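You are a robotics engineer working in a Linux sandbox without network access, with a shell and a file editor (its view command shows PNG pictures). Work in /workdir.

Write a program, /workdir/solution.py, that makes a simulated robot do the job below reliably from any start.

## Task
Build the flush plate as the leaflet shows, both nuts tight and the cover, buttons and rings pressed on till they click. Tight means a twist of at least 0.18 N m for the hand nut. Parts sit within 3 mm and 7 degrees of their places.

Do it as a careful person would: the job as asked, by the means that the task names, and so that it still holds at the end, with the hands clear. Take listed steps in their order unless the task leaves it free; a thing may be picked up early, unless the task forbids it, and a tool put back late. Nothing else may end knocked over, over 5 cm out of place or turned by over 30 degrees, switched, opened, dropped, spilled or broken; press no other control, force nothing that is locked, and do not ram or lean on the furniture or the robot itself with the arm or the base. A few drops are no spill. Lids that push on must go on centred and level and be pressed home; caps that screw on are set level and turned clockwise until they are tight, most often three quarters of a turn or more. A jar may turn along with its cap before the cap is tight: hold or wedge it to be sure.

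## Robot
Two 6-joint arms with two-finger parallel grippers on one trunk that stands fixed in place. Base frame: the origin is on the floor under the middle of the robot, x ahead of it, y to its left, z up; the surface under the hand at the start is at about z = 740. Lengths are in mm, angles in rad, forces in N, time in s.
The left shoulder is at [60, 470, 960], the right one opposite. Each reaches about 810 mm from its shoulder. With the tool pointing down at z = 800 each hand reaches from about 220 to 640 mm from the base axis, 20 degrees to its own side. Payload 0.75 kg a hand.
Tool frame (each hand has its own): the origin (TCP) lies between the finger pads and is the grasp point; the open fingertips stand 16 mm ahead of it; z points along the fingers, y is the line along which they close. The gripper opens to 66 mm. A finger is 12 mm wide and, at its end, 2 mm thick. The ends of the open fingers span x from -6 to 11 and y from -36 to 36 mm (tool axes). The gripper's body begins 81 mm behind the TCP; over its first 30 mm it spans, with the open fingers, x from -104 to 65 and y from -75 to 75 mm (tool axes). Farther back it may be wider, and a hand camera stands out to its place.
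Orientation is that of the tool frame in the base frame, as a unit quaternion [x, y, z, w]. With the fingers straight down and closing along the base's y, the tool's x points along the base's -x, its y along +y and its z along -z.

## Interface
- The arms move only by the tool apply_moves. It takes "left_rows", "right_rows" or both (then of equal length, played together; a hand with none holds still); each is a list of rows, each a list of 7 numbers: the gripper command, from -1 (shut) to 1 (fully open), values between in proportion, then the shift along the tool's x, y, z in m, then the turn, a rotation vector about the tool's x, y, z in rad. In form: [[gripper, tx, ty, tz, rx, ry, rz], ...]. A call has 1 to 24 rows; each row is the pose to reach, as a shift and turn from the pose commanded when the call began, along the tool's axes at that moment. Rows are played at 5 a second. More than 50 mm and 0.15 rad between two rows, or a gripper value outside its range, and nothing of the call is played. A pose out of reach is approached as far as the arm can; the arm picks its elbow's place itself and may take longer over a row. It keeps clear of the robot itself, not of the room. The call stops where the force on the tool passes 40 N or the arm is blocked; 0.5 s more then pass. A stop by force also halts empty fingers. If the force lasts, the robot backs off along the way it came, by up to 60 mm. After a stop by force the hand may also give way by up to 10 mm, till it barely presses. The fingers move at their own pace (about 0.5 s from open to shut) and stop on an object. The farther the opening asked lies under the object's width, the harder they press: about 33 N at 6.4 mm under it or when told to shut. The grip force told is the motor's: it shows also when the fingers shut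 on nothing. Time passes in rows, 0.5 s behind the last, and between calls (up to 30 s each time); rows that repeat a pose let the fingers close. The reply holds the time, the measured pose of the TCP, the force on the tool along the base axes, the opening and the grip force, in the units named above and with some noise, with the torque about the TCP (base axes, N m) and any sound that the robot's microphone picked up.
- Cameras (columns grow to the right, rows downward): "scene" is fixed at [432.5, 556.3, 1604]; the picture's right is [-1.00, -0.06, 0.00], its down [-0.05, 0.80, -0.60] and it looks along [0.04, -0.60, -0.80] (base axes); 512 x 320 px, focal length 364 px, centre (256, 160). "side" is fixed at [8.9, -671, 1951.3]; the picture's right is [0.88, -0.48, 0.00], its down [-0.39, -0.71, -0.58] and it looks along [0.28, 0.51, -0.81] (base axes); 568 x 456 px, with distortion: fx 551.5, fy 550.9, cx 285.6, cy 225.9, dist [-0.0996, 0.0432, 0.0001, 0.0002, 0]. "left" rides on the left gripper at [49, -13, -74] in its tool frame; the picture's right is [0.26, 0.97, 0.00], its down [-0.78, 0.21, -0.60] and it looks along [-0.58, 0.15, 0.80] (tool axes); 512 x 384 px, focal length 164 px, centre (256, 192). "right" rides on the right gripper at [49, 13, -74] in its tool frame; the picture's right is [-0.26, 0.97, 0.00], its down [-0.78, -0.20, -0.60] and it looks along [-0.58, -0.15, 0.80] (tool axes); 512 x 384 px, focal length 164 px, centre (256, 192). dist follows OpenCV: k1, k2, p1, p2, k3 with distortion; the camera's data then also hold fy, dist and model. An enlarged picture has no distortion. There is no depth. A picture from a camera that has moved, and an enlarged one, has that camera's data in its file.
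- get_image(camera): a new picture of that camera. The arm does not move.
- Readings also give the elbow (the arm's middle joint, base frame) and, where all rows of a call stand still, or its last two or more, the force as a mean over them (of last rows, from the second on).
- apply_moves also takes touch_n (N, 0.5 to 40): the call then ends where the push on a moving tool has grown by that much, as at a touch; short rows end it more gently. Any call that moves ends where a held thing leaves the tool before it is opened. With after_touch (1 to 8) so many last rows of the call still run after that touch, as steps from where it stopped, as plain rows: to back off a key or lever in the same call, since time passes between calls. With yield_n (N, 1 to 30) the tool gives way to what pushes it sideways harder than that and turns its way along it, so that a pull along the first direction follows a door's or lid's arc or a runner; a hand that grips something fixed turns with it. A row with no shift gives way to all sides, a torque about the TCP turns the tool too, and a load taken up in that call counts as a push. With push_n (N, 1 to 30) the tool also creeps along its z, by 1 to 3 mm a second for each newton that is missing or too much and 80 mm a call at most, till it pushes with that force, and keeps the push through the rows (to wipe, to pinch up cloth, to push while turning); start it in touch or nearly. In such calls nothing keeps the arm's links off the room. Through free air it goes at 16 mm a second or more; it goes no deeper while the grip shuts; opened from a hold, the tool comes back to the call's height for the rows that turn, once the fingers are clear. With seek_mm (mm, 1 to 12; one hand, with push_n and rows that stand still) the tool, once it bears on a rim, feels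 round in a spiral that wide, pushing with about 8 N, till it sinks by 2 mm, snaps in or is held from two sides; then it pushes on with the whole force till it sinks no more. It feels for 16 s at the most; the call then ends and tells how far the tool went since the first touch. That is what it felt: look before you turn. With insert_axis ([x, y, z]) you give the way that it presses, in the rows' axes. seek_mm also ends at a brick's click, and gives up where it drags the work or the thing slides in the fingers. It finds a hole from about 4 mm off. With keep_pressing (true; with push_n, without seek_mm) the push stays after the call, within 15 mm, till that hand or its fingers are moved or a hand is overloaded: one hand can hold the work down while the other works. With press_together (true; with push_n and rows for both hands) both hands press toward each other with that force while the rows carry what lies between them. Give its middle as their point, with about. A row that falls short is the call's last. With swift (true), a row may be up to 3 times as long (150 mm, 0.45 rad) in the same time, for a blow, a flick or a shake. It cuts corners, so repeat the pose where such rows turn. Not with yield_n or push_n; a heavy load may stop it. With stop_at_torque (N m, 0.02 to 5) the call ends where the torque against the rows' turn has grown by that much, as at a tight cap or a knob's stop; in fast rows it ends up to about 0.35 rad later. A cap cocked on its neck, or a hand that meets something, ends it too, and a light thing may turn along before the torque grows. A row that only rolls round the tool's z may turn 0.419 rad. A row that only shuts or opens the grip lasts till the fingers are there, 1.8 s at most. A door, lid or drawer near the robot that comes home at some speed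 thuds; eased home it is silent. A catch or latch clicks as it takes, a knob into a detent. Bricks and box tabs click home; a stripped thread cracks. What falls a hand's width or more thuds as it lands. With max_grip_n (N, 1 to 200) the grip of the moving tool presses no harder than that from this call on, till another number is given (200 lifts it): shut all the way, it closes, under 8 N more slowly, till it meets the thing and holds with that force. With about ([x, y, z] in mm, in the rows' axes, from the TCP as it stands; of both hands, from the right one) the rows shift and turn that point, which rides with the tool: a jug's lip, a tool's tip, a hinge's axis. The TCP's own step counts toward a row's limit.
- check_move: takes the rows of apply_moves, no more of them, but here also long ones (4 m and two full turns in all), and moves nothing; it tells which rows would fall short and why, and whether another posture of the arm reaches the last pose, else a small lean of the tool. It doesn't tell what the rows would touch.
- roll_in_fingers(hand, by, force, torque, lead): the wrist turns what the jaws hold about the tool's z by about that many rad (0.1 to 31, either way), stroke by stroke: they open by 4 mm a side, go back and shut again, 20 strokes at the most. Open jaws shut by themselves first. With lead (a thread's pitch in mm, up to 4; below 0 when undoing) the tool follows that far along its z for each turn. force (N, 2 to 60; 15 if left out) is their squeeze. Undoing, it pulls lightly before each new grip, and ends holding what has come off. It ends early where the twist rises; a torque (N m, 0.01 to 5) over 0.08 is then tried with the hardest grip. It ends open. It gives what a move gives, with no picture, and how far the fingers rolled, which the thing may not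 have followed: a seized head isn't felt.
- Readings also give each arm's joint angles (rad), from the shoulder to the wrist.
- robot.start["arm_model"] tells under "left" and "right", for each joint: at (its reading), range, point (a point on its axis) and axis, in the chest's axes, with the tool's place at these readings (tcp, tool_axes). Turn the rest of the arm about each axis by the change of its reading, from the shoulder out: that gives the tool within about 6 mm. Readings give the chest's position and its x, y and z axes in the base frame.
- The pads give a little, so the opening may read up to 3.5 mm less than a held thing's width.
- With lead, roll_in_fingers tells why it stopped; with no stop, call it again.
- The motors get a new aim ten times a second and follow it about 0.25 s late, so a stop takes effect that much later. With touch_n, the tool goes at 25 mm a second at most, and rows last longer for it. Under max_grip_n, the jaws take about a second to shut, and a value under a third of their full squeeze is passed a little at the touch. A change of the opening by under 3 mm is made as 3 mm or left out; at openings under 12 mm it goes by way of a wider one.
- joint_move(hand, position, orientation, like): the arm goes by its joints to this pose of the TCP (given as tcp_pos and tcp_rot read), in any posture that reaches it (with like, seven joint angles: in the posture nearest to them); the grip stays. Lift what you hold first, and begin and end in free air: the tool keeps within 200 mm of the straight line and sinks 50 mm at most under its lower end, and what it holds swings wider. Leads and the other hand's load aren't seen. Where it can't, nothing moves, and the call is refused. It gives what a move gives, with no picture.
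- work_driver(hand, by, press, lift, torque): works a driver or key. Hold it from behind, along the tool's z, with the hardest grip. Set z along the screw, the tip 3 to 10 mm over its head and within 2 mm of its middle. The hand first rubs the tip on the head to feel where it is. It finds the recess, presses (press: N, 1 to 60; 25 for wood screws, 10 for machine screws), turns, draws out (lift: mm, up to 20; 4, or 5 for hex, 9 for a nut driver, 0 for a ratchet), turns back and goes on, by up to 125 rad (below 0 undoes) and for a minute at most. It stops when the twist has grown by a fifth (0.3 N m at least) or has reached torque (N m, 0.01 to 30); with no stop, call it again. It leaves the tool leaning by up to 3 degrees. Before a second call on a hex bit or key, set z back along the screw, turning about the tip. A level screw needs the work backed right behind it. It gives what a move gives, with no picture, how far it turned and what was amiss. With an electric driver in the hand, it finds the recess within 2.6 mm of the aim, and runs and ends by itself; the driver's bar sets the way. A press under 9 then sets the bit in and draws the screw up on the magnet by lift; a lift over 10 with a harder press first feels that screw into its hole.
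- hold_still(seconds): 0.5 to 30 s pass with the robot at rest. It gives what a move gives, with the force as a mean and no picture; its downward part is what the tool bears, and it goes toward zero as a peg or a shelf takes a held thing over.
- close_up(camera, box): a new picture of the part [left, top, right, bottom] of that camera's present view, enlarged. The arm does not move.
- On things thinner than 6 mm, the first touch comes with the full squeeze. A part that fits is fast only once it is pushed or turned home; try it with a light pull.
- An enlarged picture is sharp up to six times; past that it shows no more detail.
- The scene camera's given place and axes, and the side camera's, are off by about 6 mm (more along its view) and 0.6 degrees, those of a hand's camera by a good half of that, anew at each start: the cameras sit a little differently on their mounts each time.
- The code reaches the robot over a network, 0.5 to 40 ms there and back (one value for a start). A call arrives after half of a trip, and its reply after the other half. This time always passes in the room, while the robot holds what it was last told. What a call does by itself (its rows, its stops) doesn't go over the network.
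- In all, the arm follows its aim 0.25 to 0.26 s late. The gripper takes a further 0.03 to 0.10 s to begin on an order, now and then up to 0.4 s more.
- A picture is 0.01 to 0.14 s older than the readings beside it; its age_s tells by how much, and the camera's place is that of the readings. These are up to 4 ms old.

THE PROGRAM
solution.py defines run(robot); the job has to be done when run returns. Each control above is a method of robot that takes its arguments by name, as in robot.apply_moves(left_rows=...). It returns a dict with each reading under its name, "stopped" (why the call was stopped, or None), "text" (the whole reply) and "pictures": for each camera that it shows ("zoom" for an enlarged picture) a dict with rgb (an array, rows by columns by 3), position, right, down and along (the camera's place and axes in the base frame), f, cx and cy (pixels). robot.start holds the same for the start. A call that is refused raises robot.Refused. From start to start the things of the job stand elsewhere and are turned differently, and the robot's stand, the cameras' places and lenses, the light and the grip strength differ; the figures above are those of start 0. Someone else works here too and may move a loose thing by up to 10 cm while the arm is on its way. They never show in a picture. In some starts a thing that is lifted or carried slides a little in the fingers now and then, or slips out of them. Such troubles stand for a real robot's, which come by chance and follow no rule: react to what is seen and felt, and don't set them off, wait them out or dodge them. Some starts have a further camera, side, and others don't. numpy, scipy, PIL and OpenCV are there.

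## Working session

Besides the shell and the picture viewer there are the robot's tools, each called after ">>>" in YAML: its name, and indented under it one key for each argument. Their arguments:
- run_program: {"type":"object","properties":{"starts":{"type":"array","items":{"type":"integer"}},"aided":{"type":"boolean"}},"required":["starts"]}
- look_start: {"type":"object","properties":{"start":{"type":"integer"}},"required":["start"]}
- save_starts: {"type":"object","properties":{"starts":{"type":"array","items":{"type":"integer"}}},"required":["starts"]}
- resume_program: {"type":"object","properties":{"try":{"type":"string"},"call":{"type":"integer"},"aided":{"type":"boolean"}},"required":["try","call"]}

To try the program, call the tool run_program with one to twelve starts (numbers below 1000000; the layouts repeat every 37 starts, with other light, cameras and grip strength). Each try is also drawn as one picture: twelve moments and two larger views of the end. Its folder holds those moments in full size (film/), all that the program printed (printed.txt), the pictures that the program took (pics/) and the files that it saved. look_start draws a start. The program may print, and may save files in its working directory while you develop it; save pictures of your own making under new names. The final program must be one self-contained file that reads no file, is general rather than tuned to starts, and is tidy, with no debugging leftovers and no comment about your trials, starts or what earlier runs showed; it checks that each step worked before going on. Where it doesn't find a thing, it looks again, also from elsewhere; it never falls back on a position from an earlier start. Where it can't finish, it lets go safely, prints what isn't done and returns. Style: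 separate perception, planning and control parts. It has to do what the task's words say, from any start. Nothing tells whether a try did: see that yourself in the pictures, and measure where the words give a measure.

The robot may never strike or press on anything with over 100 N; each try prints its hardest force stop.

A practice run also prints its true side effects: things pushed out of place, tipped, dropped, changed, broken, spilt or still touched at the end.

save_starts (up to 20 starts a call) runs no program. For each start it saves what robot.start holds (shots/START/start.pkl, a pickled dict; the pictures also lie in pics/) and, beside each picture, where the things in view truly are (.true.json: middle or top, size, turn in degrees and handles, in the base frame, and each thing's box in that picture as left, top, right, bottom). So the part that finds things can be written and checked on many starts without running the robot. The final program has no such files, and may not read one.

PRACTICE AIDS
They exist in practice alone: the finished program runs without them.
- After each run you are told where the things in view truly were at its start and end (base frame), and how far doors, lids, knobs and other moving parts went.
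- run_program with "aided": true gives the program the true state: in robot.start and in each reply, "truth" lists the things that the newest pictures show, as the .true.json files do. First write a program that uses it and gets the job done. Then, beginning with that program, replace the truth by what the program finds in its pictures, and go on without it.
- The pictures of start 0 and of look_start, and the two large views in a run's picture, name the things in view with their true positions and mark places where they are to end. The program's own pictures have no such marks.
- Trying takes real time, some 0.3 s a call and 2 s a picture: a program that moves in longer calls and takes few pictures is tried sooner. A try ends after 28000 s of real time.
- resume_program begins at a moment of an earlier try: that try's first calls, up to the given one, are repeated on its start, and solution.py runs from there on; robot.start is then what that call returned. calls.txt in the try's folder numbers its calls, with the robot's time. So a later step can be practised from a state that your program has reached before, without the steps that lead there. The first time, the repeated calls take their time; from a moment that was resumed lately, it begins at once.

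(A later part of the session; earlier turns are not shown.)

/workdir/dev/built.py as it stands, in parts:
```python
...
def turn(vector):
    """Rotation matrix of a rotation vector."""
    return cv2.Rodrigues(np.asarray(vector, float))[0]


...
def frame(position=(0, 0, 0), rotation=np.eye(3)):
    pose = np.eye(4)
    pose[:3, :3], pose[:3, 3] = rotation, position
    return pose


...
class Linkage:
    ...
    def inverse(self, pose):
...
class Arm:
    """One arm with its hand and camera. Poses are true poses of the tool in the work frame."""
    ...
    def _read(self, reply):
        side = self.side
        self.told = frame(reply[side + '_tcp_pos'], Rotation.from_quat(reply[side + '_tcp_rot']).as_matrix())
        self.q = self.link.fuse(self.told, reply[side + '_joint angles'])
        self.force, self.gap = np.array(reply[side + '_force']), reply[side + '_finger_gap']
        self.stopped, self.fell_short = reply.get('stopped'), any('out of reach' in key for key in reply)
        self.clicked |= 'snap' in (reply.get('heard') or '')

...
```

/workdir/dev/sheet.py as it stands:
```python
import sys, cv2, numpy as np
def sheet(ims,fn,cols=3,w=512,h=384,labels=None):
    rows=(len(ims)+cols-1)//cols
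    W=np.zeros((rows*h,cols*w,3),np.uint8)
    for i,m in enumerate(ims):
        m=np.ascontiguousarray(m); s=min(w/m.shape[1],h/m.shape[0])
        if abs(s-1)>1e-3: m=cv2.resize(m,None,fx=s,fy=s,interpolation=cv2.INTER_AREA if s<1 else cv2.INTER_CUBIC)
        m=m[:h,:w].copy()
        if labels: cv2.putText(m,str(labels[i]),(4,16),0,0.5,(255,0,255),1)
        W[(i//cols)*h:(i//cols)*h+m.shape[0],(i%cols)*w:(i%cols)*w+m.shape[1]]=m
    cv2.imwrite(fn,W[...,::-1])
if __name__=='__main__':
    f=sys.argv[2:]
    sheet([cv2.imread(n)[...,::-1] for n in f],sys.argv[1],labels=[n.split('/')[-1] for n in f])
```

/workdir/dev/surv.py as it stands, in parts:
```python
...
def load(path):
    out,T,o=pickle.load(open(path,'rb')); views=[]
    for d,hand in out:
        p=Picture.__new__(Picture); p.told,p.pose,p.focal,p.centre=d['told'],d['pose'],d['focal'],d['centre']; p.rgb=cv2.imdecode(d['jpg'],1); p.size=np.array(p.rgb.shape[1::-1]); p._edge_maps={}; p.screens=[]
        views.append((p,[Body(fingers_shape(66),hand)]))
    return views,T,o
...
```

```bash
cd /workdir/dev; cat > t42.py <<'EOF'
from harness import *
def trace(run):
    first,calls=pickle.load(open('/workdir/runs/%s/log.pkl'%run,'rb'))
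    class R: start=calls[0][2]
    arms={s:Arm(R,s) for s in ('left','right')}; out=[]
    for n,c in enumerate(calls):
        if c[0]!='apply_moves': continue
        side='left' if 'left_rows' in c[1] else 'right'; a=arms[side]; r=c[1][side+'_rows'][-1]
        a.aim=a.aim@frame(np.array(r[1:4])*1000,turn(r[4:7])); q0=a.q; a._read(c[2])
        if a.stopped: a.aim=a.told
        out.append((n,side,a.q.copy(),a.link.inverse(a.aim)-a.q,a.q-q0,a.force,len(c[1][side+'_rows']),bool(a.stopped),a.link))
    return out
if __name__=='__main__':
    for n,side,q,lead,dq,F,k,st,_ in trace(sys.argv[1]):
        if int(sys.argv[2])<=n<=int(sys.argv[3]): print(n,side[0],k,'lead',(lead*1e3).round(1),'moved',(dq*1e3).round(1),F,q.round(2) if n==int(sys.argv[2]) else '')
EOF
PYTHONPATH=$PYTHONPATH:. python t42.py 044_start48 595 637
```

```text
595 l 3 lead [-14.1   5.7   7.   30.3 -39.9   8.5] moved [-13.6  17.8  14.8  23.2 -33.4 -58.9] [ 2.  -0.6  3.8] [-0.88 -0.65  1.04 -0.02  0.92 -0.25]
596 l 2 lead [-13.8   6.   -3.4  31.  -35.3   4.5] moved [-13.6  13.8   3.1  32.4 -47.9 -23.5] [-2.3  4.1  2.7] 
600 l 2 lead [-15.5   6.4  -5.2  35.6 -34.5   3. ] moved [ 0.1  0.9 -0.1 -0.1 -3.3 -1.9] [-4.4  7.4  2. ] 
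601 l 2 lead [-15.4   6.8  -7.6  35.8 -33.6   4.6] moved [-0.1  0.8  0.5  2.5 -0.9 -1.5] [-6.3  8.6  1.3] 
602 l 2 lead [-15.4   3.9  -3.   37.3 -36.2   4.6] moved [-0.   4.4 -7.1 -0.   2.6 -0. ] [-8.2  9.6  1.2] 
603 l 2 lead [-15.6   6.3   0.4  32.9 -31.2   7.6] moved [ 0.2  8.3 -0.3  5.7 -6.9 -3.1] [-1.6  3.1  1.2] 
604 l 2 lead [-15.4   9.4  -0.8  32.9 -27.2   4.5] moved [ -1.1   2.6   7.9  -0.1 -10.2   3.2] [-1.4  3.2  3. ] 
605 l 2 lead [-13.8  12.2  10.6  33.9 -38.4   2.7] moved [ -1.6   0.6   1.7   4.6 -10.6  -3.8] [ 3.  -2.5 10. ] 
606 l 21 lead [ -8.9   5.6   5.3  31.  -22.    9.7] moved [ 10.3  -0.3  10.8 -35.3  25.9 -10.2] [ 1.7 -1.9  3.3] 
607 l 2 lead [-13.2  10.8  -1.2  38.4 -36.3   9.1] moved [-2.4  1.9 -1.9 10.9 -1.9 10.8] [-6.   6.8  3.6] 
608 l 2 lead [-12.   11.5  -6.1  30.  -27.6  11. ] moved [ -4.7   5.8  -1.3  19.1 -19.1  -1.9] [-2.1  2.3  3.7] 
609 l 2 lead [ -7.7   5.8   2.7  25.4 -19.3  11.3] moved [  7.7  -0.3  -2.7 -25.4  19.3 -11.3] [ 1.2 -1.5  0.7] 
612 l 4 lead [-15.6 -25.2   1.   33.7 -29.6  10.5] moved [  4.5 -28.1   4.7  -7.3  22.    7.4] [ 7.  -9.1 -4.6] 
613 l 2 lead [-16.2   9.1 -16.2  33.1 -23.7   7.2] moved [ -7.7  28.8 -49.2  15.3  41.  -15.1] [-7.1  9.9  1.3] 
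614 l 2 lead [-16.8 -24.4  -0.6  31.5 -35.4   8.7] moved [ -0.3  -0.6 -29.7   1.6  17.7  -1.5] [ 0.3  0.2 -4.4] 
618 l 2 lead [-16.1  10.9 -21.1  25.6 -15.   12.2] moved [ -0.7  50.7 -80.7  -6.5  99.9   7.2] [-9.  11.1  1.2] 
619 l 2 lead [-16.6   8.4 -18.   24.1 -17.1  12.9] moved [  0.5  21.1 -23.   -0.6  22.7  -0.8] [-7.5 11.9  1. ] 
620 l 2 lead [-15.5   8.1 -14.8  22.1 -26.7  14.5] moved [-1.1  9.9 -4.1  0.7 -1.1 -1.6] [-6.9 10.3  2.1] 
621 l 2 lead [-15.7  10.6 -18.5  23.  -25.1  14.2] moved [ 0.2  3.  -2.1 -0.9 -1.6  0.4] [-7.5 10.4  0.6] 
622 l 2 lead [-15.    9.7 -18.4  23.2 -20.9  14.5] moved [-0.7  4.4 -1.  -0.2 -4.2 -0.4] [-7.   9.8  1.5] 
623 l 2 lead [-11.9   5.8   1.3  27.8 -22.6   5.7] moved [ 11.9  -0.3  -1.3 -27.8  22.6  -5.7] [-2.3  3.   2.9] 
626 l 4 lead [-16.5 -27.7 -10.6  35.  -25.3  12.2] moved [  5.1  -9.7 -19.7  -9.8  55.1   2.2] [ 1.7 -1.8 -5.8] 
627 l 2 lead [-18.2  -2.    3.3  32.3 -36.7   8.1] moved [ -8.5  13.7 -50.6  24.5  12.9 -17.9] [-9.5 11.4  1.1] 
631 l 2 lead [-12.8   9.6 -20.2  29.8 -16.    8.3] moved [  0.2  53.5 -82.7 -17.8  93.9  13.7] [-9.7 11.8  0.3] 
632 l 2 lead [-12.2   2.7  -9.5  29.7 -23.7   9.1] moved [  0.6  20.7 -37.6   0.1  27.7  -4.4] [-10.6  12.8   0.2] 
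633 l 2 lead [-11.4 -24.6  -4.9  26.9 -27.4  15.7] moved [-0.1 -0.  -9.8  2.8  7.6 -6.5] [-1.6  1.1 -3.2] 
634 l 2 lead [-11.1   6.7  -3.6  29.1 -24.8  15.9] moved [ 0.3  8.5 -1.3 -2.1 -2.6  2.6] [-0.4  0.2  3.7] 
635 l 2 lead [-10.8   1.1  -3.1  29.7 -27.6  13.9] moved [ 0.3 13.5  1.1 -0.7  2.7  2. ] [-9.7 10.3  1.6] 
636 l 2 lead [-11.8   4.7   1.7  28.8 -12.3  14. ] moved [ 11.8   0.8  -1.7 -28.8  12.3 -14. ] [-0.3  0.3  2.6] 
```

```bash
cd /workdir/dev; cat > t43.py <<'EOF'
from t42 import *
for run in sys.argv[1:]:
    T=trace(run); print(run)
    for side in ('left','right'):
        t=[x for x in T if x[1]==side]; seg=[]
        def flush(end=''):
            if len(seg)>5:
                for i in range(0,len(seg),45):
                    g=seg[i:i+45]; L=np.array([x[3] for x in g])*1e3
                    print('  ',side[0],g[0][0],g[-1][0],'med',np.median(L,0).round(0),'iqr',np.subtract(*np.percentile(L,[85,15],0)).round(0),end)
            seg.clear()
        for x in t:
            if x[7]: flush('stop')
            else: seg.append(x)
        flush()
EOF
PYTHONPATH=$PYTHONPATH:. python t43.py 044_start48 044_start55 044_start54 044_start38
```

```text
044_start48
   l 1 112 med [ -0.   1.   5. -10.  -4.   3.] iqr [ 6. 10. 11. 12.  8.  6.] stop
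   l 113 177 med [ -0.   0.   3. -12.  -5.   2.] iqr [ 9. 15. 12.  6. 10. 11.] stop
   l 178 188 med [ -4.  -2.   4. -11.  -5.  -2.] iqr [ 9. 15.  5.  7.  3. 22.] stop
   l 194 261 med [ 4.  5.  3. -1.  6. 24.] iqr [14. 38. 29. 34. 20. 15.] stop
   l 264 303 med [  4. -22.   7.  -3.   5.  28.] iqr [ 3.  2.  4.  2.  4. 13.] stop
   l 312 380 med [ -0.  15. -18.  11.   7.  21.] iqr [10. 17. 31. 18. 16. 11.] stop
   l 381 446 med [-2. 13. -7.  8.  1. 22.] iqr [ 8. 17. 36. 19. 17. 14.] stop
   l 449 560 med [-12.   8.   0.  31. -22.   8.] iqr [11.  9. 24. 34. 29. 20.] stop
   l 561 632 med [-14.   6.  -1.  30. -30.   9.] iqr [ 6.  9. 29.  9. 19. 11.] stop
   l 633 704 med [-16.   5.  -4.  28. -26.  14.] iqr [ 6. 41. 30.  5. 16.  8.] stop
   l 705 801 med [-12.   4.  -3.  30. -26.  10.] iqr [ 8. 32. 17.  6. 12.  8.] stop
   l 802 833 med [ -21. -100.  149.   27.  -45.   27.] iqr [ 80. 322. 859. 607. 733. 318.] stop
   r 26 753 med [-2.  8. -1. -6. -2.  6.] iqr [ 5. 15. 11. 16. 10. 13.] 
   r 754 763 med [-0.  4. -2. -2.  4.  2.] iqr [13. 10.  8. 21. 14. 23.] 
044_start55
   l 1 118 med [-0.  0.  9.  1. -8. -4.] iqr [ 6. 12. 15. 12. 13. 11.] stop
   l 119 177 med [ 0.  4.  7.  0. -5. -5.] iqr [ 5. 11. 12. 10.  9. 11.] stop
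   l 178 190 med [ 0.  1.  6.  0. -3. -6.] iqr [ 5. 10. 11.  5.  8. 10.] stop
   l 196 261 med [  2.  -2.  18.   4. -12.  25.] iqr [11. 37. 45.  9. 28. 17.] stop
   l 262 291 med [  0.  -1.  20.   4. -11.  19.] iqr [ 6. 21. 32.  9. 27. 17.] stop
   l 297 398 med [  2.  16. -15.   2.   9.  32.] iqr [ 8. 18. 40. 13. 21. 10.] 
   l 399 466 med [ 0.  9. -3. -8.  1. 35.] iqr [21.  9. 13. 23. 15. 41.] 
   l 467 571 med [-0. 11. -4. -6.  4. 34.] iqr [ 6. 15. 23.  9. 14. 11.] 
   l 572 693 med [  1.  19. -27.   1.  18.  30.] iqr [ 7. 18. 33. 15. 21. 15.] 
   l 694 721 med [  1.  20. -22.  -1.  17.  31.] iqr [ 3. 30. 31.  4. 12. 10.] 
   r 26 553 med [-2.  1. 12. -8. -9.  4.] iqr [ 5. 15. 19. 16. 19. 10.] 
   r 554 737 med [-3.  1.  9. -7. -7.  2.] iqr [ 6. 24. 16. 13. 13. 10.] 
   r 741 765 med [-0.  2. 10. -4. -5.  2.] iqr [ 6. 22. 22.  5. 12.  6.] 
044_start54
   l 1 212 med [ 0. -0.  7. -0. -7. -3.] iqr [ 4. 25. 17. 15. 13. 15.] 
   l 213 369 med [ -1.  -3.  13.  -2. -10.   1.] iqr [ 6. 13. 14. 11. 13.  9.] 
   l 370 439 med [ -2.  -6.  22.  -6. -12.   3.] iqr [ 6. 39. 16. 11. 13.  9.] 
   l 440 507 med [ -1.  -4.  22.  -3. -12.   1.] iqr [ 7. 39. 23. 14. 16.  8.] 
   l 508 712 med [ -2.  -6.  18.  -3. -15.  -0.] iqr [ 5. 19. 19. 12. 14. 11.] 
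   l 713 734 med [-3. -7. 20. -3. -9.  0.] iqr [ 9. 54. 24.  8. 15.  7.] 
   r 26 171 med [-0.  3.  2. -2. -2. -2.] iqr [ 7. 10. 18. 11. 12. 12.] stop
   r 172 196 med [-1.  6.  6. -2. -4. -5.] iqr [ 5.  7. 15.  9.  8.  8.] stop
   r 202 300 med [  0.  -6. -18.  12.  21.  24.] iqr [ 4. 37. 14.  3. 10. 14.] stop
   r 301 314 med [  1.  -9. -16.  12.  22.  20.] iqr [ 2. 38. 12.  2. 10. 10.] stop
   r 322 591 med [  3.   5.   7. -11.   1.  29.] iqr [ 9. 37. 28. 27. 14. 38.] 
   r 592 680 med [  4.   5.   8. -14.  -2.  34.] iqr [14. 29. 18. 19. 10. 36.] 
   r 735 779 med [  4.   2.  18. -10.  -6.  33.] iqr [24. 15. 26. 41. 10. 58.] 
044_start38
   l 1 112 med [-0.  4.  5.  1. -7. -1.] iqr [ 5. 16. 14. 13. 13.  6.] stop
   l 113 179 med [-0.  6.  4.  1. -4. -6.] iqr [ 7.  9. 12.  8.  8.  8.] stop
   l 180 192 med [-2.  5. -1.  2. -2. -3.] iqr [ 9.  8.  8. 12.  6. 11.] stop
   l 198 265 med [ 4. -2. 12.  1.  1. 31.] iqr [20. 39. 33. 18. 27. 10.] stop
   l 266 308 med [  3. -27.  16.   1.  -3.  30.] iqr [ 1.  7.  7.  4.  8. 14.] stop
   l 316 381 med [  3.  12. -11.   2.   4.  23.] iqr [ 9. 18. 25. 28. 15. 21.] 
   l 382 448 med [ 2. 13. -5.  3.  3. 23.] iqr [12. 13. 17. 25.  8. 29.] 
   l 449 559 med [-0.  7.  2. -1. -2. 17.] iqr [ 5. 31. 31. 12. 20. 12.] 
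   l 563 632 med [ 0. 11. -3.  6.  1. 15.] iqr [ 6. 20. 20.  9. 13. 10.] 
   l 635 697 med [ -0.  16. -11.  10.   7.  12.] iqr [ 6. 15. 22. 18. 13. 12.] 
   r 26 722 med [-6.  6.  1. -4. -2.  4.] iqr [ 7. 18. 12. 13. 12. 13.] 
   r 723 747 med [-0.  2. 10. -2. -4.  1.] iqr [ 7. 35. 20.  5. 18.  7.] 
```

```bash
cd /workdir; ls; wc -l src/*.py; cat dev/stub.py; cat dev/build.py
```

```text
dev
pics
runs
shots
solution.py
src
start0
   107 src/a_math.py
   427 src/b_model.py
    68 src/c_kin.py
   321 src/d_see.py
   197 src/d_tell.py
   279 src/e_plan.py
   191 src/f_arm.py
   464 src/h_job.py
  2054 total
import sys,os; sys.path.insert(0,'/workdir/dev')
from job import *
def run(robot):
    n=int(os.getcwd().split('start')[-1])
    drops={}.get(n,{})
    go(robot,drops=drops)
"""concatenate src into dev/built.py ; with argument 'final' also into solution.py"""
import glob,sys
s=''.join(open(f).read() for f in sorted(glob.glob('/workdir/src/*.py')))
open('/workdir/dev/built.py','w').write(s)
if 'final' in sys.argv: open('/workdir/solution.py','w').write(s)
```

```bash
cd /workdir; cat src/f_arm.py
```

```text
# ======================================================================================
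# Control
# ======================================================================================

class Trouble(Exception):
    """A step did not work, but may work when it is tried again."""


class Lost(Exception):
    """The job cannot be finished."""


class Arm:
    """One arm with its hand and camera. Poses are true poses of the tool in the work frame."""

    SAG = np.array([0, 10, 0, 0, 0, 0]) / 1000  # how far a joint gives under the arm's weight
    PLAY = np.array([2.0, 15.5, 2.8, 2, 1.5, 2.5]) / 1000  # how far a joint's order leads before it moves
    STEP = np.array([0.5, 0.5, 0.8, 1.2, 1.2, 1.5]) / 1000  # the least turn that is worth an order
    STIFFNESS = np.array([43, 265, 227, 78, 37, 10.4]) * 1000  # N mm per rad
    OPEN = 66.0

    def __init__(self, robot, side):
        self.robot, self.side, start = robot, side, robot.start
        model, chest = start['arm_model'][side], np.round(np.array(start['chest position']) / 5) * 5
        self.link = Linkage(model, chest)
        self.aim = self.link.forward(self.link.inverse(frame(model['tcp'] + chest, np.transpose(model['tool_axes']))))
        self.blank = Picture(start['pictures'][side])
        self.told_mount = inv(self.aim) @ self.blank.told
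        self.clicked, self.wood = False, None
        self._read(start)
        self.order, self.slack, self.opening = self.q, self.SAG, self.OPEN
        self.calibration, self.load, self.hold, self.parked = None, None, None, False

    def _read(self, reply):
        side = self.side
        self.told = frame(reply[side + '_tcp_pos'], Rotation.from_quat(reply[side + '_tcp_rot']).as_matrix())
        self.q = self.link.fuse(self.told, reply[side + '_joint angles'])
        self.force, self.gap = np.array(reply[side + '_force']), reply[side + '_finger_gap']
        self.stopped, self.fell_short = reply.get('stopped'), any('out of reach' in key for key in reply)
        self.clicked |= 'snap' in (reply.get('heard') or '')

    @property
    def pose(self):
        return self.calibration.tool(self.q)

    def send(self, orders, **options):
        """Plays joint orders, a row each or more. Tells whether they ran to their end."""
        orders = np.clip(orders, self.link.low + 0.01, self.link.high - 0.01)
        poses, last = [], self.aim
        for order in orders:
            step = step_between(last, self.link.forward(order))
            count = int(max(norm(step[:3]) / 48, norm(step[3:]) / 0.145)) + 1
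            poses += [nudged(last, step * (k + 1) / count) for k in range(count)]
            last = poses[-1]
        for first in range(0, len(poses), 24):
            steps = [inv(self.aim) @ pose for pose in poses[first:first + 24]]
            rows = [[float(v) for v in (2 * self.opening / self.OPEN - 1, *s[:3, 3] / 1000, *turn_of(s[:3, :3]))]
                    for s in steps]
            self._read(self.robot.apply_moves(**{self.side + '_rows': rows}, **options))
            self.aim, self.order = poses[first + len(rows) - 1], orders[-1]
            if self.stopped:
                self.aim, self.order, self.slack = self.told, self.q, self.SAG
                return False
        return True

    def follow(self, postures, rest=0, opening=None, afresh=True, push=0.0, **options):
        """Goes through joint postures, and takes up each joint's play where it turns round.

        With an opening, the fingers move first. With a push, they press down on what they hold.
        Unless it starts afresh, the orders keep what they lead the joints by."""
        start, orders = self.q, []
        if afresh:
            self.slack = np.clip(self.order - start + self.SAG, -self.PLAY, self.PLAY)
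        if opening is not None:
            self.opening, orders = opening, [self.order]
        first = start - self.SAG + self.slack if afresh else self.order
        at, order, slack = start, first + self.lean(push, PINCH), self.slack
        for posture in postures:
            moves = np.abs(posture - at) > self.STEP
            taut = np.where(moves, np.sign(posture - at) * self.PLAY, slack)
            order = order + moves * (posture - at) + taut - slack
            at, slack = np.where(moves, posture, at), taut
            orders.append(order)
        if not self.send(orders + orders[-1:] * rest, **options):
            return False
        felt = np.clip(self.slack + (self.order - first) - (self.q - start), -self.PLAY, self.PLAY)
        self.slack = np.where(np.abs(at - start) > 0.015, slack, felt)
        return True

    def postures(self, goals, pace):
        """Postures along straight lines through the goals, about `pace` mm apart."""
        last, postures = self.pose, []
        for goal in goals:
            step = step_between(last, goal)
            count = int(max(norm(step[:3]), 300 * norm(step[3:])) / pace) + 1
            postures += [self.calibration.joints(nudged(last, step * (k + 1) / count), 1) for k in range(count)]
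            last = goal
        return postures

    def go(self, *goals, pace=28, **options):
        return self.follow(self.postures(goals, pace), **options)

    def set_gap(self, opening, **options):
        self.opening = float(np.clip(opening, 0, self.OPEN))
        self.send([self.order] * 3, **options)

    def miss(self, goal, point=np.zeros(3)):
        """How far a point of the tool is above its goal, and the step that it would still be off
        if the shoulder alone, the least precise joint, took it to that height."""
        pose = self.pose
        at, error = put(pose, point), np.r_[put(goal, point) - put(pose, point), step_between(pose, goal)[3:]]
        arc = self.jacobian(at)[:, 1]
        return -error[2], error - arc * error[2] / arc[2]

    def jacobian(self, at):
        base = self.calibration.base
        true = self.q + self.calibration.values[4:10]
        return np.kron(np.eye(2), base[:3, :3]) @ self.link.jacobian(true, put(inv(base), at))

    def trim(self, goal, point, drop=0.0, gain=0.8, onward=0.0):
        """Corrects part of what the tool is off its goal, and lowers it along the shoulder's arc.
        The other joints also make up for a goal that sinks onward."""
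        error, jacobian = self.miss(goal, point)[1], self.jacobian(put(self.pose, point))
        posture = self.calibration.joints(goal, 1)
        if self.fell_short or norm(error[:3]) > 30 or ((posture < self.link.low) | (posture > self.link.high)).any():
            raise Trouble('the %s arm cannot reach its goal' % self.side)
        ahead = self.miss(raised(goal, -onward), point)[1] - error
        error[3:] -= np.clip(error[3:], (-0.008, -0.008, 0), (0.008, 0.008, 0))
        change = np.linalg.solve(jacobian, gain * error + ahead)
        change[1] -= drop / jacobian[2, 1]
        if drop >= 0 and -0.012 < change[1] < 0:
            change[1] = 0
        return self.follow([self.q + change / 2, self.q + change], afresh=False)

    def lean(self, force, point):
        """What the orders must lead by for a point of the tool to press down with a force."""
        return -force * self.jacobian(put(self.pose, point))[2] / self.STIFFNESS

    def bear(self, postures, force, point, **options):
        """Goes through postures while a point of the tool presses down."""
        self.slack = self.PLAY * (0, 1, 0, 0, 0, 0)
        lead = self.slack - self.SAG + self.lean(1, point) * np.reshape(force, (-1, 1))
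        return self.send(list(np.array(postures) + lead), **options)

    def ease(self):
        """Takes off any push, and stays where it is."""
        self.bear([self.q] * 2, 0, PINCH)

    def rub(self, goal, point, width, force=3.0):
        """Slides a point of the tool in a spiral round its goal, under a light push."""
        jacobian = self.jacobian(put(goal, point))
        across = unit(jacobian[:3, 0])  # the waist is soft, so friction takes more of this way
        rows, offsets = 18, []
        for k in range(rows):
            radius = width * min(1, (k + 2) / (rows - 4))
            offsets.append(np.cross(across, Z) * radius * np.cos(k) + across * (radius + 2.5) * np.sin(k))
        middle = self.calibration.joints(goal)
        return self.bear([middle + np.linalg.solve(jacobian, np.r_[offset, 0, 0, 0])
                          for offset in [0 * Z, *offsets, 0 * Z, 0 * Z]], force, point)

    def snap(self, around=None):
        """A picture of the hand camera, or an enlarged one that holds the given points."""
        if around is None:
            return self._placed(self.robot.get_image(camera=self.side)['pictures'][self.side])
        wide = self.blank
        wide.pose = self.calibration.camera(self.q)
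        pixels = np.clip(wide.project(around)[0], 0, wide.size)
        half = wide.size / 2 * np.clip(((np.ptp(pixels, axis=0) + 12) / wide.size).max(), 1 / 6, 0.9)
        middle = np.clip((pixels.min(0) + pixels.max(0)) / 2, half, wide.size - half)
        return self._placed(self._enlarged(middle - half, middle + half))

    def mosaic(self):
        """The camera's whole view, put together from its enlarged quarters at one exposure."""
        whole, half = self.snap().rgb, self.blank.size // 2
        tiles = {(i, j): self._enlarged(half * (i, j), half * (i + 1, j + 1)) for i in (0, 1) for j in (0, 1)}
        for (i, j), tile in tiles.items():
            quarter = whole[j * half[1]:(j + 1) * half[1], i * half[0]:(i + 1) * half[0]]
            tiles[i, j] = dict(tile, rgb=tile['rgb'] * (quarter.mean((0, 1)) / tile['rgb'].mean((0, 1))))
        return self._placed(dict(tiles[0, 0], rgb=np.vstack([np.hstack([tiles[i, j]['rgb'] for i in (0, 1)])
                                                             for j in (0, 1)])))

    def _enlarged(self, low, high):
        return self.robot.close_up(camera=self.side, box=[int(round(v)) for v in (*low, *high)])['pictures']['zoom']

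    def _placed(self, data):
        picture = Picture(data)
        self.q = self.link.inverse(picture.told @ inv(self.told_mount))
        picture.pose = self.calibration.camera(self.q)
        return picture
```

```bash
cd /workdir; cat src/h_job.py
```

```text
# What each arm's camera looks at to survey the work place: x, y, its distance and the tool's lean.
VIEWS = ([(-100, 70, 300, 0.0), (-60, 20, 230, 0.3), (20, 230, 250, 0.25), (-120, 290, 280, 0.0)],
         [(-100, -70, 300, 0.0), (-60, -20, 230, 0.3), (-20, -220, 250, 0.25), (-120, -340, 280, 0.0)])
TWIST, LEAST_TWIST = 0.28, 0.21  # N m at which a nut is left: as a rule, and where the pads slip before that
NUT_SQUEEZE = 31.0  # at which the pads slip round a nut before its thread can suffer
NUT_OPENING = 2 * NUT.radius + 15


class Builder:
    """The skills that build the flush plate."""

    def __init__(self, robot):
        self.robot, self.scene = robot, Scene()
        self.arms = [Arm(robot, side) for side in ('left', 'right')]

    # ----- Moving about and looking -----

    def travel(self, arm, goal):
        for other in self.arms:
            if other is not arm:
                self.park(other)
        arm.parked = False
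        self.move(arm, goal)

    def park(self, arm):
        if not arm.parked:
            self.move(arm, parking_pose(arm))
            arm.parked = True

    def move(self, arm, goal):
        points = tool_points(max(arm.gap, arm.opening))
        if arm.load:
            points = np.vstack([points, arm.load.corners(arm.hold)])
        if not arm.follow(route(arm.calibration, arm.pose, goal, points, self.scene.obstacles()), rest=1):
            raise Trouble('the %s arm did not get through: %s' % (arm.side, arm.stopped))

    def look(self, arm, *details, close=False):
        """Takes a picture and enlargements round sets of points, and places the camera by them."""
        pictures = [arm.snap()] + [arm.snap(points) for points in details]
        self.scene.locate(arm, pictures, close)
        return [self.scene.prepare(arm, picture) for picture in pictures]

    def see_part(self, arm, part, shift=(3, 3, 0.7), tilt=0.002, close=False):
        """Measures where a part lies, and loses it if it is not about where it was believed to be."""
        pictures = self.look(arm, part.corners(), close=close)
        match = self.scene.match_part(pictures[1:], part, shift, tilt)
        if match.share < 0.42:
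            part.lose()
            raise Trouble('the %s is not where it was expected' % part.name)
        part.pose = match.moved(part.pose)
        return pictures

    def see_load(self, arm, slide, target=None, nearer=0.0):
        """Measures how the load lies in the fingers, and where the assembly is below it. The load
        may be known to be nearer to the camera than it looks."""
        self.check_load(arm)
        details = [arm.load.corners(arm.pose @ arm.hold)]
        hides_plate = arm.load.kind is COVER and norm(details[0].mean(0)[:2]) < 40
        if target is not None:
            details.append(box_points(target[:3, 3] - (60, 60, 0), target[:3, 3] + (60, 60, 5), 200))
        picture = arm.snap(details[0]) if hides_plate else self.look(arm, *details, close=target is not None)[1]
        seen = self.scene.match_load(arm, [picture], slide).moved(arm.pose @ arm.hold)
        arm.hold = inv(arm.pose) @ shifted(seen, nearer * unit(picture.pose[:3, 3] - seen[:3, 3]))
        if hides_plate:
            self.watch(arm)

    def watch(self, arm):
        """The other hand looks from the side at a load and at the assembly under it."""
        other = next(other for other in self.arms if other is not arm)
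        hand = self.scene.hand(arm) + [Body(hand_shape(), arm.pose)]
        if other.parked:
            other.parked, other.opening = False, other.OPEN
            spot = (0, 50 * np.sign(other.link.shoulder[1]), 30)
            self.move(other, view_pose(other, spot, self.scene.obstacles() + hand, 290))
        pictures = [other.snap(), other.snap(box_points((*-COVER_HALF, 0), (*COVER_HALF, 90), 999))]
        for picture in pictures:
            picture.screens = hand
        self.scene.locate(other, pictures, close=hand[1].pose[2, 3] > POST_TOP)
        pictures[1].screens = self.scene.hand(other)
        self.scene.locate_by_load(arm, pictures[1:])

    @staticmethod
    def check_load(arm):
        if arm.gap < 4:
            raise Trouble('the %s slipped out of the fingers' % arm.load.name)

    # ----- Finding the parts -----

    def get_bearings(self):
        """Finds the board roughly in the scene camera, and each hand camera's mount by its fingers."""
        start = self.robot.start['pictures']
        place = find_board(Picture(start['scene']), self.scene.fixed)
        for arm in self.arms:
            picture = Picture(start[arm.side])
            picture.pose = arm.told_mount
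            match = Match([picture], [Body(fingers_shape(arm.gap))], spread(3, 0.007), arm.told_mount[:3, 3])
            arm.calibration = Calibration(arm.link, place, inv(match.moved(np.eye(4))) @ arm.told_mount,
                                          match.cov_after + spread(0.1, 0.001))
        self.arms[1].parked = True

    def survey(self, aside):
        pictures = []
        for arm, views in sorted(zip(self.arms, VIEWS), key=lambda pair: pair[0].parked):
            for x, y, distance, lean in views:
                arm.opening = arm.OPEN
                self.travel(arm, view_pose(arm, (x, y, 0), self.scene.obstacles(), distance, lean, aside))
                picture = arm.mosaic()
                self.scene.locate(arm, [picture])
                pictures += [self.scene.prepare(arm, picture)] if arm.calibration.sights else []
        return pictures

    def look_closer(self, spot, size):
        """Enlarged pictures of a spot from three sides."""
        arm = min(self.arms, key=lambda arm: norm(put(arm.calibration.base, arm.link.shoulder) - spot))
        pictures = []
        for aside, lean in ((-0.7, 0.3), (0, -0.1), (0.7, 0.3)):
            arm.opening = arm.OPEN
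            self.travel(arm, view_pose(arm, spot, self.scene.obstacles(), 130 + size, lean, aside))
            pictures += self.look(arm, box_points(spot - size, spot + size, 999))[1:]
        return pictures

    def seek(self, part, pictures, thorough):
        """Looks for a part in pictures, and more closely where it is in doubt or may have toppled."""
        kind, search = part.kind, self.scene.search
        found = search(pictures, kind)
        if found and found[0][0] > SURE and part.last_seen is None:
            part.pose = found[0][1]
            return
        if not thorough:
            return
        fallen = [] if found and found[0][0] > SURE else search(pictures, kind, toppled=True)
        for spot in spots_to_check(part, found, fallen):
            part.sought_at.append(spot)
            closer, region = self.look_closer(spot, kind.radius + 35), spot[:2] + np.array([[-30], [30]])
            found = sum((search(closer, kind, toppled, region, heaped=True) for toppled in (False, True)), [])
            found += [self.scene.evidence(closer, kind, pose, self.scene.things())
                      for pose in (part.last_seen, part.at(part.rest)) if pose is not None]
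            evidence, pose = max(found, key=lambda one: one[0] or 0)
            if (evidence or 0) > SURE:
                part.pose, part.last_seen = pose, None
                return

    def take_stock(self, wanted):
        """Surveys the work place, from other sides again if need be, until a part is found."""
        for aside in (0, 0.5, -0.5):
            pictures = self.survey(aside)
            self.scene.review(pictures)
            for thorough in (False, True):
                for part in sorted(self.scene.parts, key=lambda part: -part.kind.radius):
                    if part.pose is None and pictures:
                        self.seek(part, pictures, thorough)
            if wanted.pose is not None:
                return
        raise Lost('the %s is nowhere to be seen' % wanted.name)

    # ----- Fine moves -----

    def line_up(self, arm, goal, point, hover, tolerance=0.8):
        """Brings a point of the tool over its goal."""
        for k in range(5):
            height, error = arm.miss(goal, point)
            if norm(error[:2]) < tolerance and abs(error[5]) < tolerance * 0.01 and 0 < height < hover + 5:
                break
            drop = 0 if 2 < height < hover + 3 else height - hover
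            arm.trim(goal, point, drop, gain=0.6 if k else 0.9)

    def lower(self, arm, goal, point, straight=0.0, limit=6.0):
        """Goes down to a goal, the last part of the way straight, unless the tool bears on
        something before. Gives the height that is left."""
        aim = min(straight, arm.miss(goal, point)[0])
        for k in range(20):
            height = arm.miss(goal, point)[0]
            if height < 1.3 or (k and arm.force[2] > limit):
                break
            drop = np.clip(0.7 * height, min(height - 0.3, 2), max(5, 0.7 * (height - straight)))
            onward = max(0, aim - height + drop) if height < straight - 0.5 else 0
            arm.trim(raised(goal, aim), point, drop, 0.6, onward)
            aim -= onward
        return arm.miss(goal, point)[0]

    def sink(self, arm, goal, point, depth):
        """Lowers the load by a depth to its goal, and feels round for the way in where it catches.
        A ring can catch too near to its goal for the height to tell."""
        height, unsure = self.lower(arm, goal, point, depth, limit=5), arm.load.kind in RINGS
        for width in (1.5, 2.2, 3.0):
            if height < 1.5 and not unsure:
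                break
            unsure = unsure and height > 4
            arm.rub(raised(goal, height), point, width)
            if arm.miss(goal, point)[0] < height - 1:
                height = self.lower(arm, goal, point, depth)
        arm.ease()

    # ----- Taking and setting down -----

    def take(self, part, move):
        arm, grip, kind = move.arm, move.grip, part.kind
        tool_in_part, toppled = inv(part.pose) @ move.take, tilt_of(part.pose) > 0.05
        clear = part.corners()[:, 2].max() - put(move.take, tool_points(grip.opening))[:, 2].min()
        arm.opening = grip.opening
        self.travel(arm, raised(move.take, clear + 22))
        pictures = self.see_part(arm, part, *((2, 0.05) if toppled else ()))
        self.scene.review(pictures[:1], 200)
        tool = part.pose @ tool_in_part
        arm.go(raised(tool, clear + 7), pace=6)
        self.line_up(arm, raised(tool, clear), PINCH, 4, 1.5)
        if self.lower(arm, tool, PINCH, clear) > 4:
            arm.go(raised(arm.pose, 25), pace=8)
            raise Trouble('the fingers do not get round the ' + part.name)
        arm.set_gap(0, max_grip_n=200)
        arm.load, arm.hold, part.pose = part, squeezed(kind, inv(arm.pose) @ part.pose, tool_in_part), None
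        if abs(arm.gap - grip.width + 1) > 4:
            self.release(arm)
            raise Trouble('the fingers got no proper hold of the ' + part.name)
        arm.go(raised(arm.pose, 25), pace=8)
        self.see_load(arm, 1.5)

    def choose_target(self, arm, place):
        """The place, turned as suits the arm and raised as far as the fingertips need."""
        for height in (0, 1.5, 3, 5, 8):
            tools = spun(arm.load.kind, raised(place, height), inv(arm.hold))
            tool = best_tool(arm.calibration, tools, arm.gap + 8, self.scene.obstacles())[1]
            if tool is not None:
                return tool @ arm.hold
        raise Trouble('the place for the %s is out of reach as it is held' % arm.load.name)

    @staticmethod
    def tool_for(arm, target, height):
        """The pose of a tool, which is near to it already, that has the load at a height over a target."""
        rotation = target[:3, :3]
        if arm.load.kind.round:
            now = arm.pose @ arm.hold
            rotation = turn(turn_between(now[:3, 2], target[:3, 2])) @ now[:3, :3]
        tool = frame((*target[:2, 3], height), rotation) @ inv(arm.hold)
        if norm(step_between(arm.pose, tool)[3:]) > 0.17:
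            raise Trouble('the %s has turned in the fingers' % arm.load.name)
        return tool

    def insert(self, arm):
        """Puts the load on what takes it."""
        part = arm.load
        target = self.choose_target(arm, part.at(part.rest))
        depth, nearer = part.entry - target[2, 3], 0.0
        over = raised(target, depth) @ inv(arm.hold)
        self.travel(arm, raised(over, 29))
        self.see_load(arm, 0.7)
        arm.go(self.tool_for(arm, target, part.entry + 14), pace=6)
        for attempt in range(5):
            self.line_up(arm, self.tool_for(arm, target, part.entry), arm.hold[:3, 3], 8, 2)
            self.see_load(arm, 0.7, part.at(part.entry), nearer)
            goal, point = self.tool_for(arm, target, part.entry), arm.hold[:3, 3]
            self.line_up(arm, goal, point, 5)
            self.sink(arm, raised(goal, -depth), point, depth)
            self.see_load(arm, 1.5, nearer=nearer)
            reached = arm.pose @ arm.hold
            tilt = 0.15 if part.kind in RINGS else 0.05 + 0.02 * attempt
            if part.lines_up(reached, target[2, 3] + 2.5 + attempt / 2, tilt):
                self.release(arm)
                part.pose = part.at(part.rest) if part.kind.round else part.pose
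                self.see_part(arm, part, (2, 2, 3), 0.04)
                return
            if part.kind is SPRING and abs(part.entry - reached[2, 3]) < 6:
                # Coils show their distance poorly; standing on the rod, the spring's height tells it.
                nearer += np.clip(2 * (part.entry - reached[2, 3]), -2.5, 2.5)
            arm.go(raised(goal, 6), pace=5)
        raise Trouble('the %s does not go in' % part.name)

    def set_down(self, arm, place):
        """Sets the load on a free place."""
        part, target = arm.load, self.choose_target(arm, place)
        self.travel(arm, raised(target, 45) @ inv(arm.hold))
        self.see_load(arm, 0.7)
        goal, point = self.tool_for(arm, target, target[2, 3]), arm.hold[:3, 3]
        arm.go(raised(goal, 20), pace=6)
        self.line_up(arm, raised(goal, 12), point, 4, 1.5)
        self.lower(arm, raised(goal, -0.5), point, 12, limit=5)
        self.check_load(arm)
        arm.ease()
        self.release(arm)
        if tilt_of(place) > 0.05:
            part.lose()
        else:
            part.pose = level(*part.pose[:2, 3], place[2, 3], yaw_of(part.pose))
            self.see_part(arm, part)

    def release(self, arm):
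        part = arm.load
        arm.load, part.pose = None, arm.pose @ arm.hold
        arm.set_gap(arm.gap + 10)
        arm.go(raised(arm.pose, 40), pace=8)

    def bring(self, part):
        """Puts a part in its place, or on the way there where no arm can do it in one move."""
        twins = [twin for twin in self.scene.lying if twin.kind is part.kind and not twin.seated]
        target = part.at(part.rest + 2)
        for planner in (plan_direct, plan_relay, plan_righting):
            moves = [(planner(self.arms, part.kind, source, target, self.scene.obstacles(twin)), twin)
                     for twin in twins for source in part.kind.readings(twin.pose)]
            move, twin = min(moves, key=lambda pair: pair[0].cost if pair[0] else np.inf)
            if move:
                break
        else:
            part.lose()
            raise Trouble('no hand can take the %s as it seems to lie' % part.name)
        twin.pose, part.pose = part.pose, move.source
        self.take(part, move)
        if planner is plan_direct:
            self.insert(move.arm)
        else:
            self.set_down(move.arm, move.place)

    def secure(self):
        """Moves away from the board's front edge what a jolt could tip over it and off the counter."""
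        for part in self.scene.lying:
            margin = put(part.pose, part.kind.middle)[0] - BOARD[0, 0]
            if margin < 1 + part.kind.height / 8 and not part.secured:
                part.secured = True
                if move := plan_aside(self.arms, part.kind, part.pose, self.scene.obstacles(part)):
                    self.take(part, move)
                    self.set_down(move.arm, move.place)

    # ----- Fastening -----

    def stroke(self, arm, tools, back, twist):
        """Turns a nut along tool poses, from where the hand stands, and goes back along others."""
        start = tools[0]
        offset = (put(arm.pose, PINCH) - put(start, PINCH)).clip(-3, 3)
        onto = inv(start) @ shifted(start, offset - start[:3, 1] * (offset @ start[:3, 1]))
        arm.follow([arm.calibration.joints(tool @ onto) for tool in tools[1:]], rest=2, opening=0, push=3,
                   max_grip_n=NUT_SQUEEZE, stop_at_torque=twist)
        if abs(arm.gap - 2 * NUT.radius) > 2.5:
            arm.opening = arm.gap + 6
            arm.go(raised(arm.pose, 30), pace=6)
            raise Trouble('the fingers came off the nut')
        tight = 'torque' in (arm.stopped or '')
        reached = np.argmax([tool[:3, 1] @ arm.pose[:3, 1] for tool in tools])
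        arm.follow([arm.calibration.joints(tool) for tool in back[reached::-1]], rest=1, opening=NUT_OPENING)
        return reached * STROKE_STEP, tight

    def tighten(self, nut):
        """Runs a nut down its stud, stroke by stroke, until it twice stands the twist."""
        _, tools, arm = min(((*plan_strokes(arm, nut.seat, self.scene.obstacles(nut)), arm) for arm in self.arms),
                            key=lambda plan: plan[0])
        if tools is None:
            raise Lost('no hand can turn the ' + nut.name)
        height, arm.opening, nut.tries = nut.proud, NUT_OPENING, nut.tries + 1
        self.travel(arm, raised(tools[0], height + 34))
        self.look(arm, nut.corners(), close=True)
        arm.go(raised(tools[0], height + 20), pace=6)
        self.line_up(arm, raised(tools[0], height + 12), PINCH, 4, 1.5)
        self.lower(arm, raised(tools[0], height + 1), PINCH, 11)
        turned, looked, idle, lift, stood, first = 0.0, 0.0, 0.0, 0.0, 0, height
        while stood < 2:
            start = raised(tools[0], height)
            lift -= 0.4 * arm.miss(start, PINCH)[0]
            there, back = [[raised(tool, height + extra) for tool in tools] for extra in (0, lift)]
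            angle, tight = self.stroke(arm, there, back, LEAST_TWIST if idle > 10 or nut.tries > 1 else TWIST)
            turned, height = turned + max(angle, 0.3), max(0, height - angle / (2 * np.pi))
            if tight or not angle or turned > looked + 2.8:
                self.see_part(arm, nut, (0.5, 0.5, 1), close=True)
                looked, height = turned, max(0, nut.proud)
            stood, idle = (stood + 1) * (tight and height < 1), (idle + angle) * (height < 1)
            if turned > 2 * np.pi * (first - height + 4):
                raise Trouble('the %s does not get tight' % nut.name)
        arm.go(raised(arm.pose, 30), pace=6)

    @property
    def clicked(self):
        return any(arm.clicked for arm in self.arms)

    def press(self, part):
        """Presses a part with the fingertips, harder and harder, until it clicks.

        A part that stands several such presses without a sound counts as home if it looks so."""
        kind = part.kind
        gap = 2 * kind.radius - 8 if kind in RINGS else 0
        arm, tool = plan_press(self.arms, np.r_[part.pose[:2, 3], part.pose[2, 3] + kind.height], gap,
                               self.scene.obstacles())
        if arm is None:
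            raise Lost('no hand can press the ' + part.name)
        arm.opening = gap
        self.travel(arm, raised(tool, 28))
        self.look(arm, part.corners(), close=True)
        arm.go(raised(tool, 12), pace=6)
        self.line_up(arm, raised(tool, 2), TIP, 4, 1.2)
        posture, part.tries = arm.calibration.joints(tool), part.tries + 1
        for force in range(4, 36, 4):
            if not arm.bear([posture] * 3, [force - 2, force, force], TIP) or self.clicked:
                break
        arm.bear([posture] * 3, [force / 2, 0, 0], TIP)
        arm.opening = max(gap, 44)
        arm.go(raised(arm.pose, 35), pace=8)
        self.see_part(arm, part, (1, 1, 1.5), 0.02)
        if not (part.in_place and (self.clicked or part.tries >= 3 and part.proud < 0.5)):
            raise Trouble('the %s did not click home' % part.name)

    # ----- The job -----

    def fit(self, part):
        """Brings a part to its place and fastens it, and starts over from how things lie after a trouble."""
        for arm in self.arms:
            arm.clicked = False
        for attempt in range(10):
            try:
                self.empty_hands()
                if part.pose is None:
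                    self.take_stock(part)
                if not part.in_place:
                    self.bring(part)
                if part.in_place:
                    if part.kind is NUT:
                        self.secure()
                        self.tighten(part)
                    elif part.rest > part.seat[2, 3]:
                        self.press(part)
                    part.pose, part.seated = part.seat, True
                    return
            except Trouble as trouble:
                print('Trying again: %s.' % trouble)
        raise Lost('the %s could not be fitted' % part.name)

    def empty_hands(self):
        """Sets down what a hand still holds, and notes what it has dropped."""
        for arm in self.arms:
            if arm.load and arm.gap < 4:
                arm.load.last_seen, arm.load = arm.pose @ arm.hold, None
            elif arm.load:
                self.set_down(arm, plan_rest(arm, self.scene.obstacles()))

    def inspect(self, parts):
        """Looks over fitted parts from three sides, and loses those that do not show in their places."""
        pictures = self.look_closer(Z * 25, 65)
        for part in parts:
            evidence = self.scene.evidence(pictures, part.kind, part.pose, self.scene.things(part))[0]
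            if evidence is not None and evidence < DOUBTFUL:
                part.lose()

    def fit_all(self, parts):
        for part in parts:
            if not part.seated:
                self.fit(part)

    def build(self):
        self.get_bearings()
        inner = self.scene.parts[:[part.kind for part in self.scene.parts].index(COVER)]
        try:
            self.fit_all(inner)
            self.inspect(inner)
            self.fit_all(self.scene.parts)
            print('The flush plate is built.')
        except Lost as reason:
            print('Not done: %s. Still to fit: %s.'
                  % (reason, ', '.join(part.name for part in self.scene.parts if not part.seated)))
        for step in [self.empty_hands] * 2 + [partial(self.park, arm) for arm in self.arms] * 2:
            try:
                step()
            except Trouble as trouble:
                print('While clearing up: %s.' % trouble)


def run(robot):
    Builder(robot).build()
```

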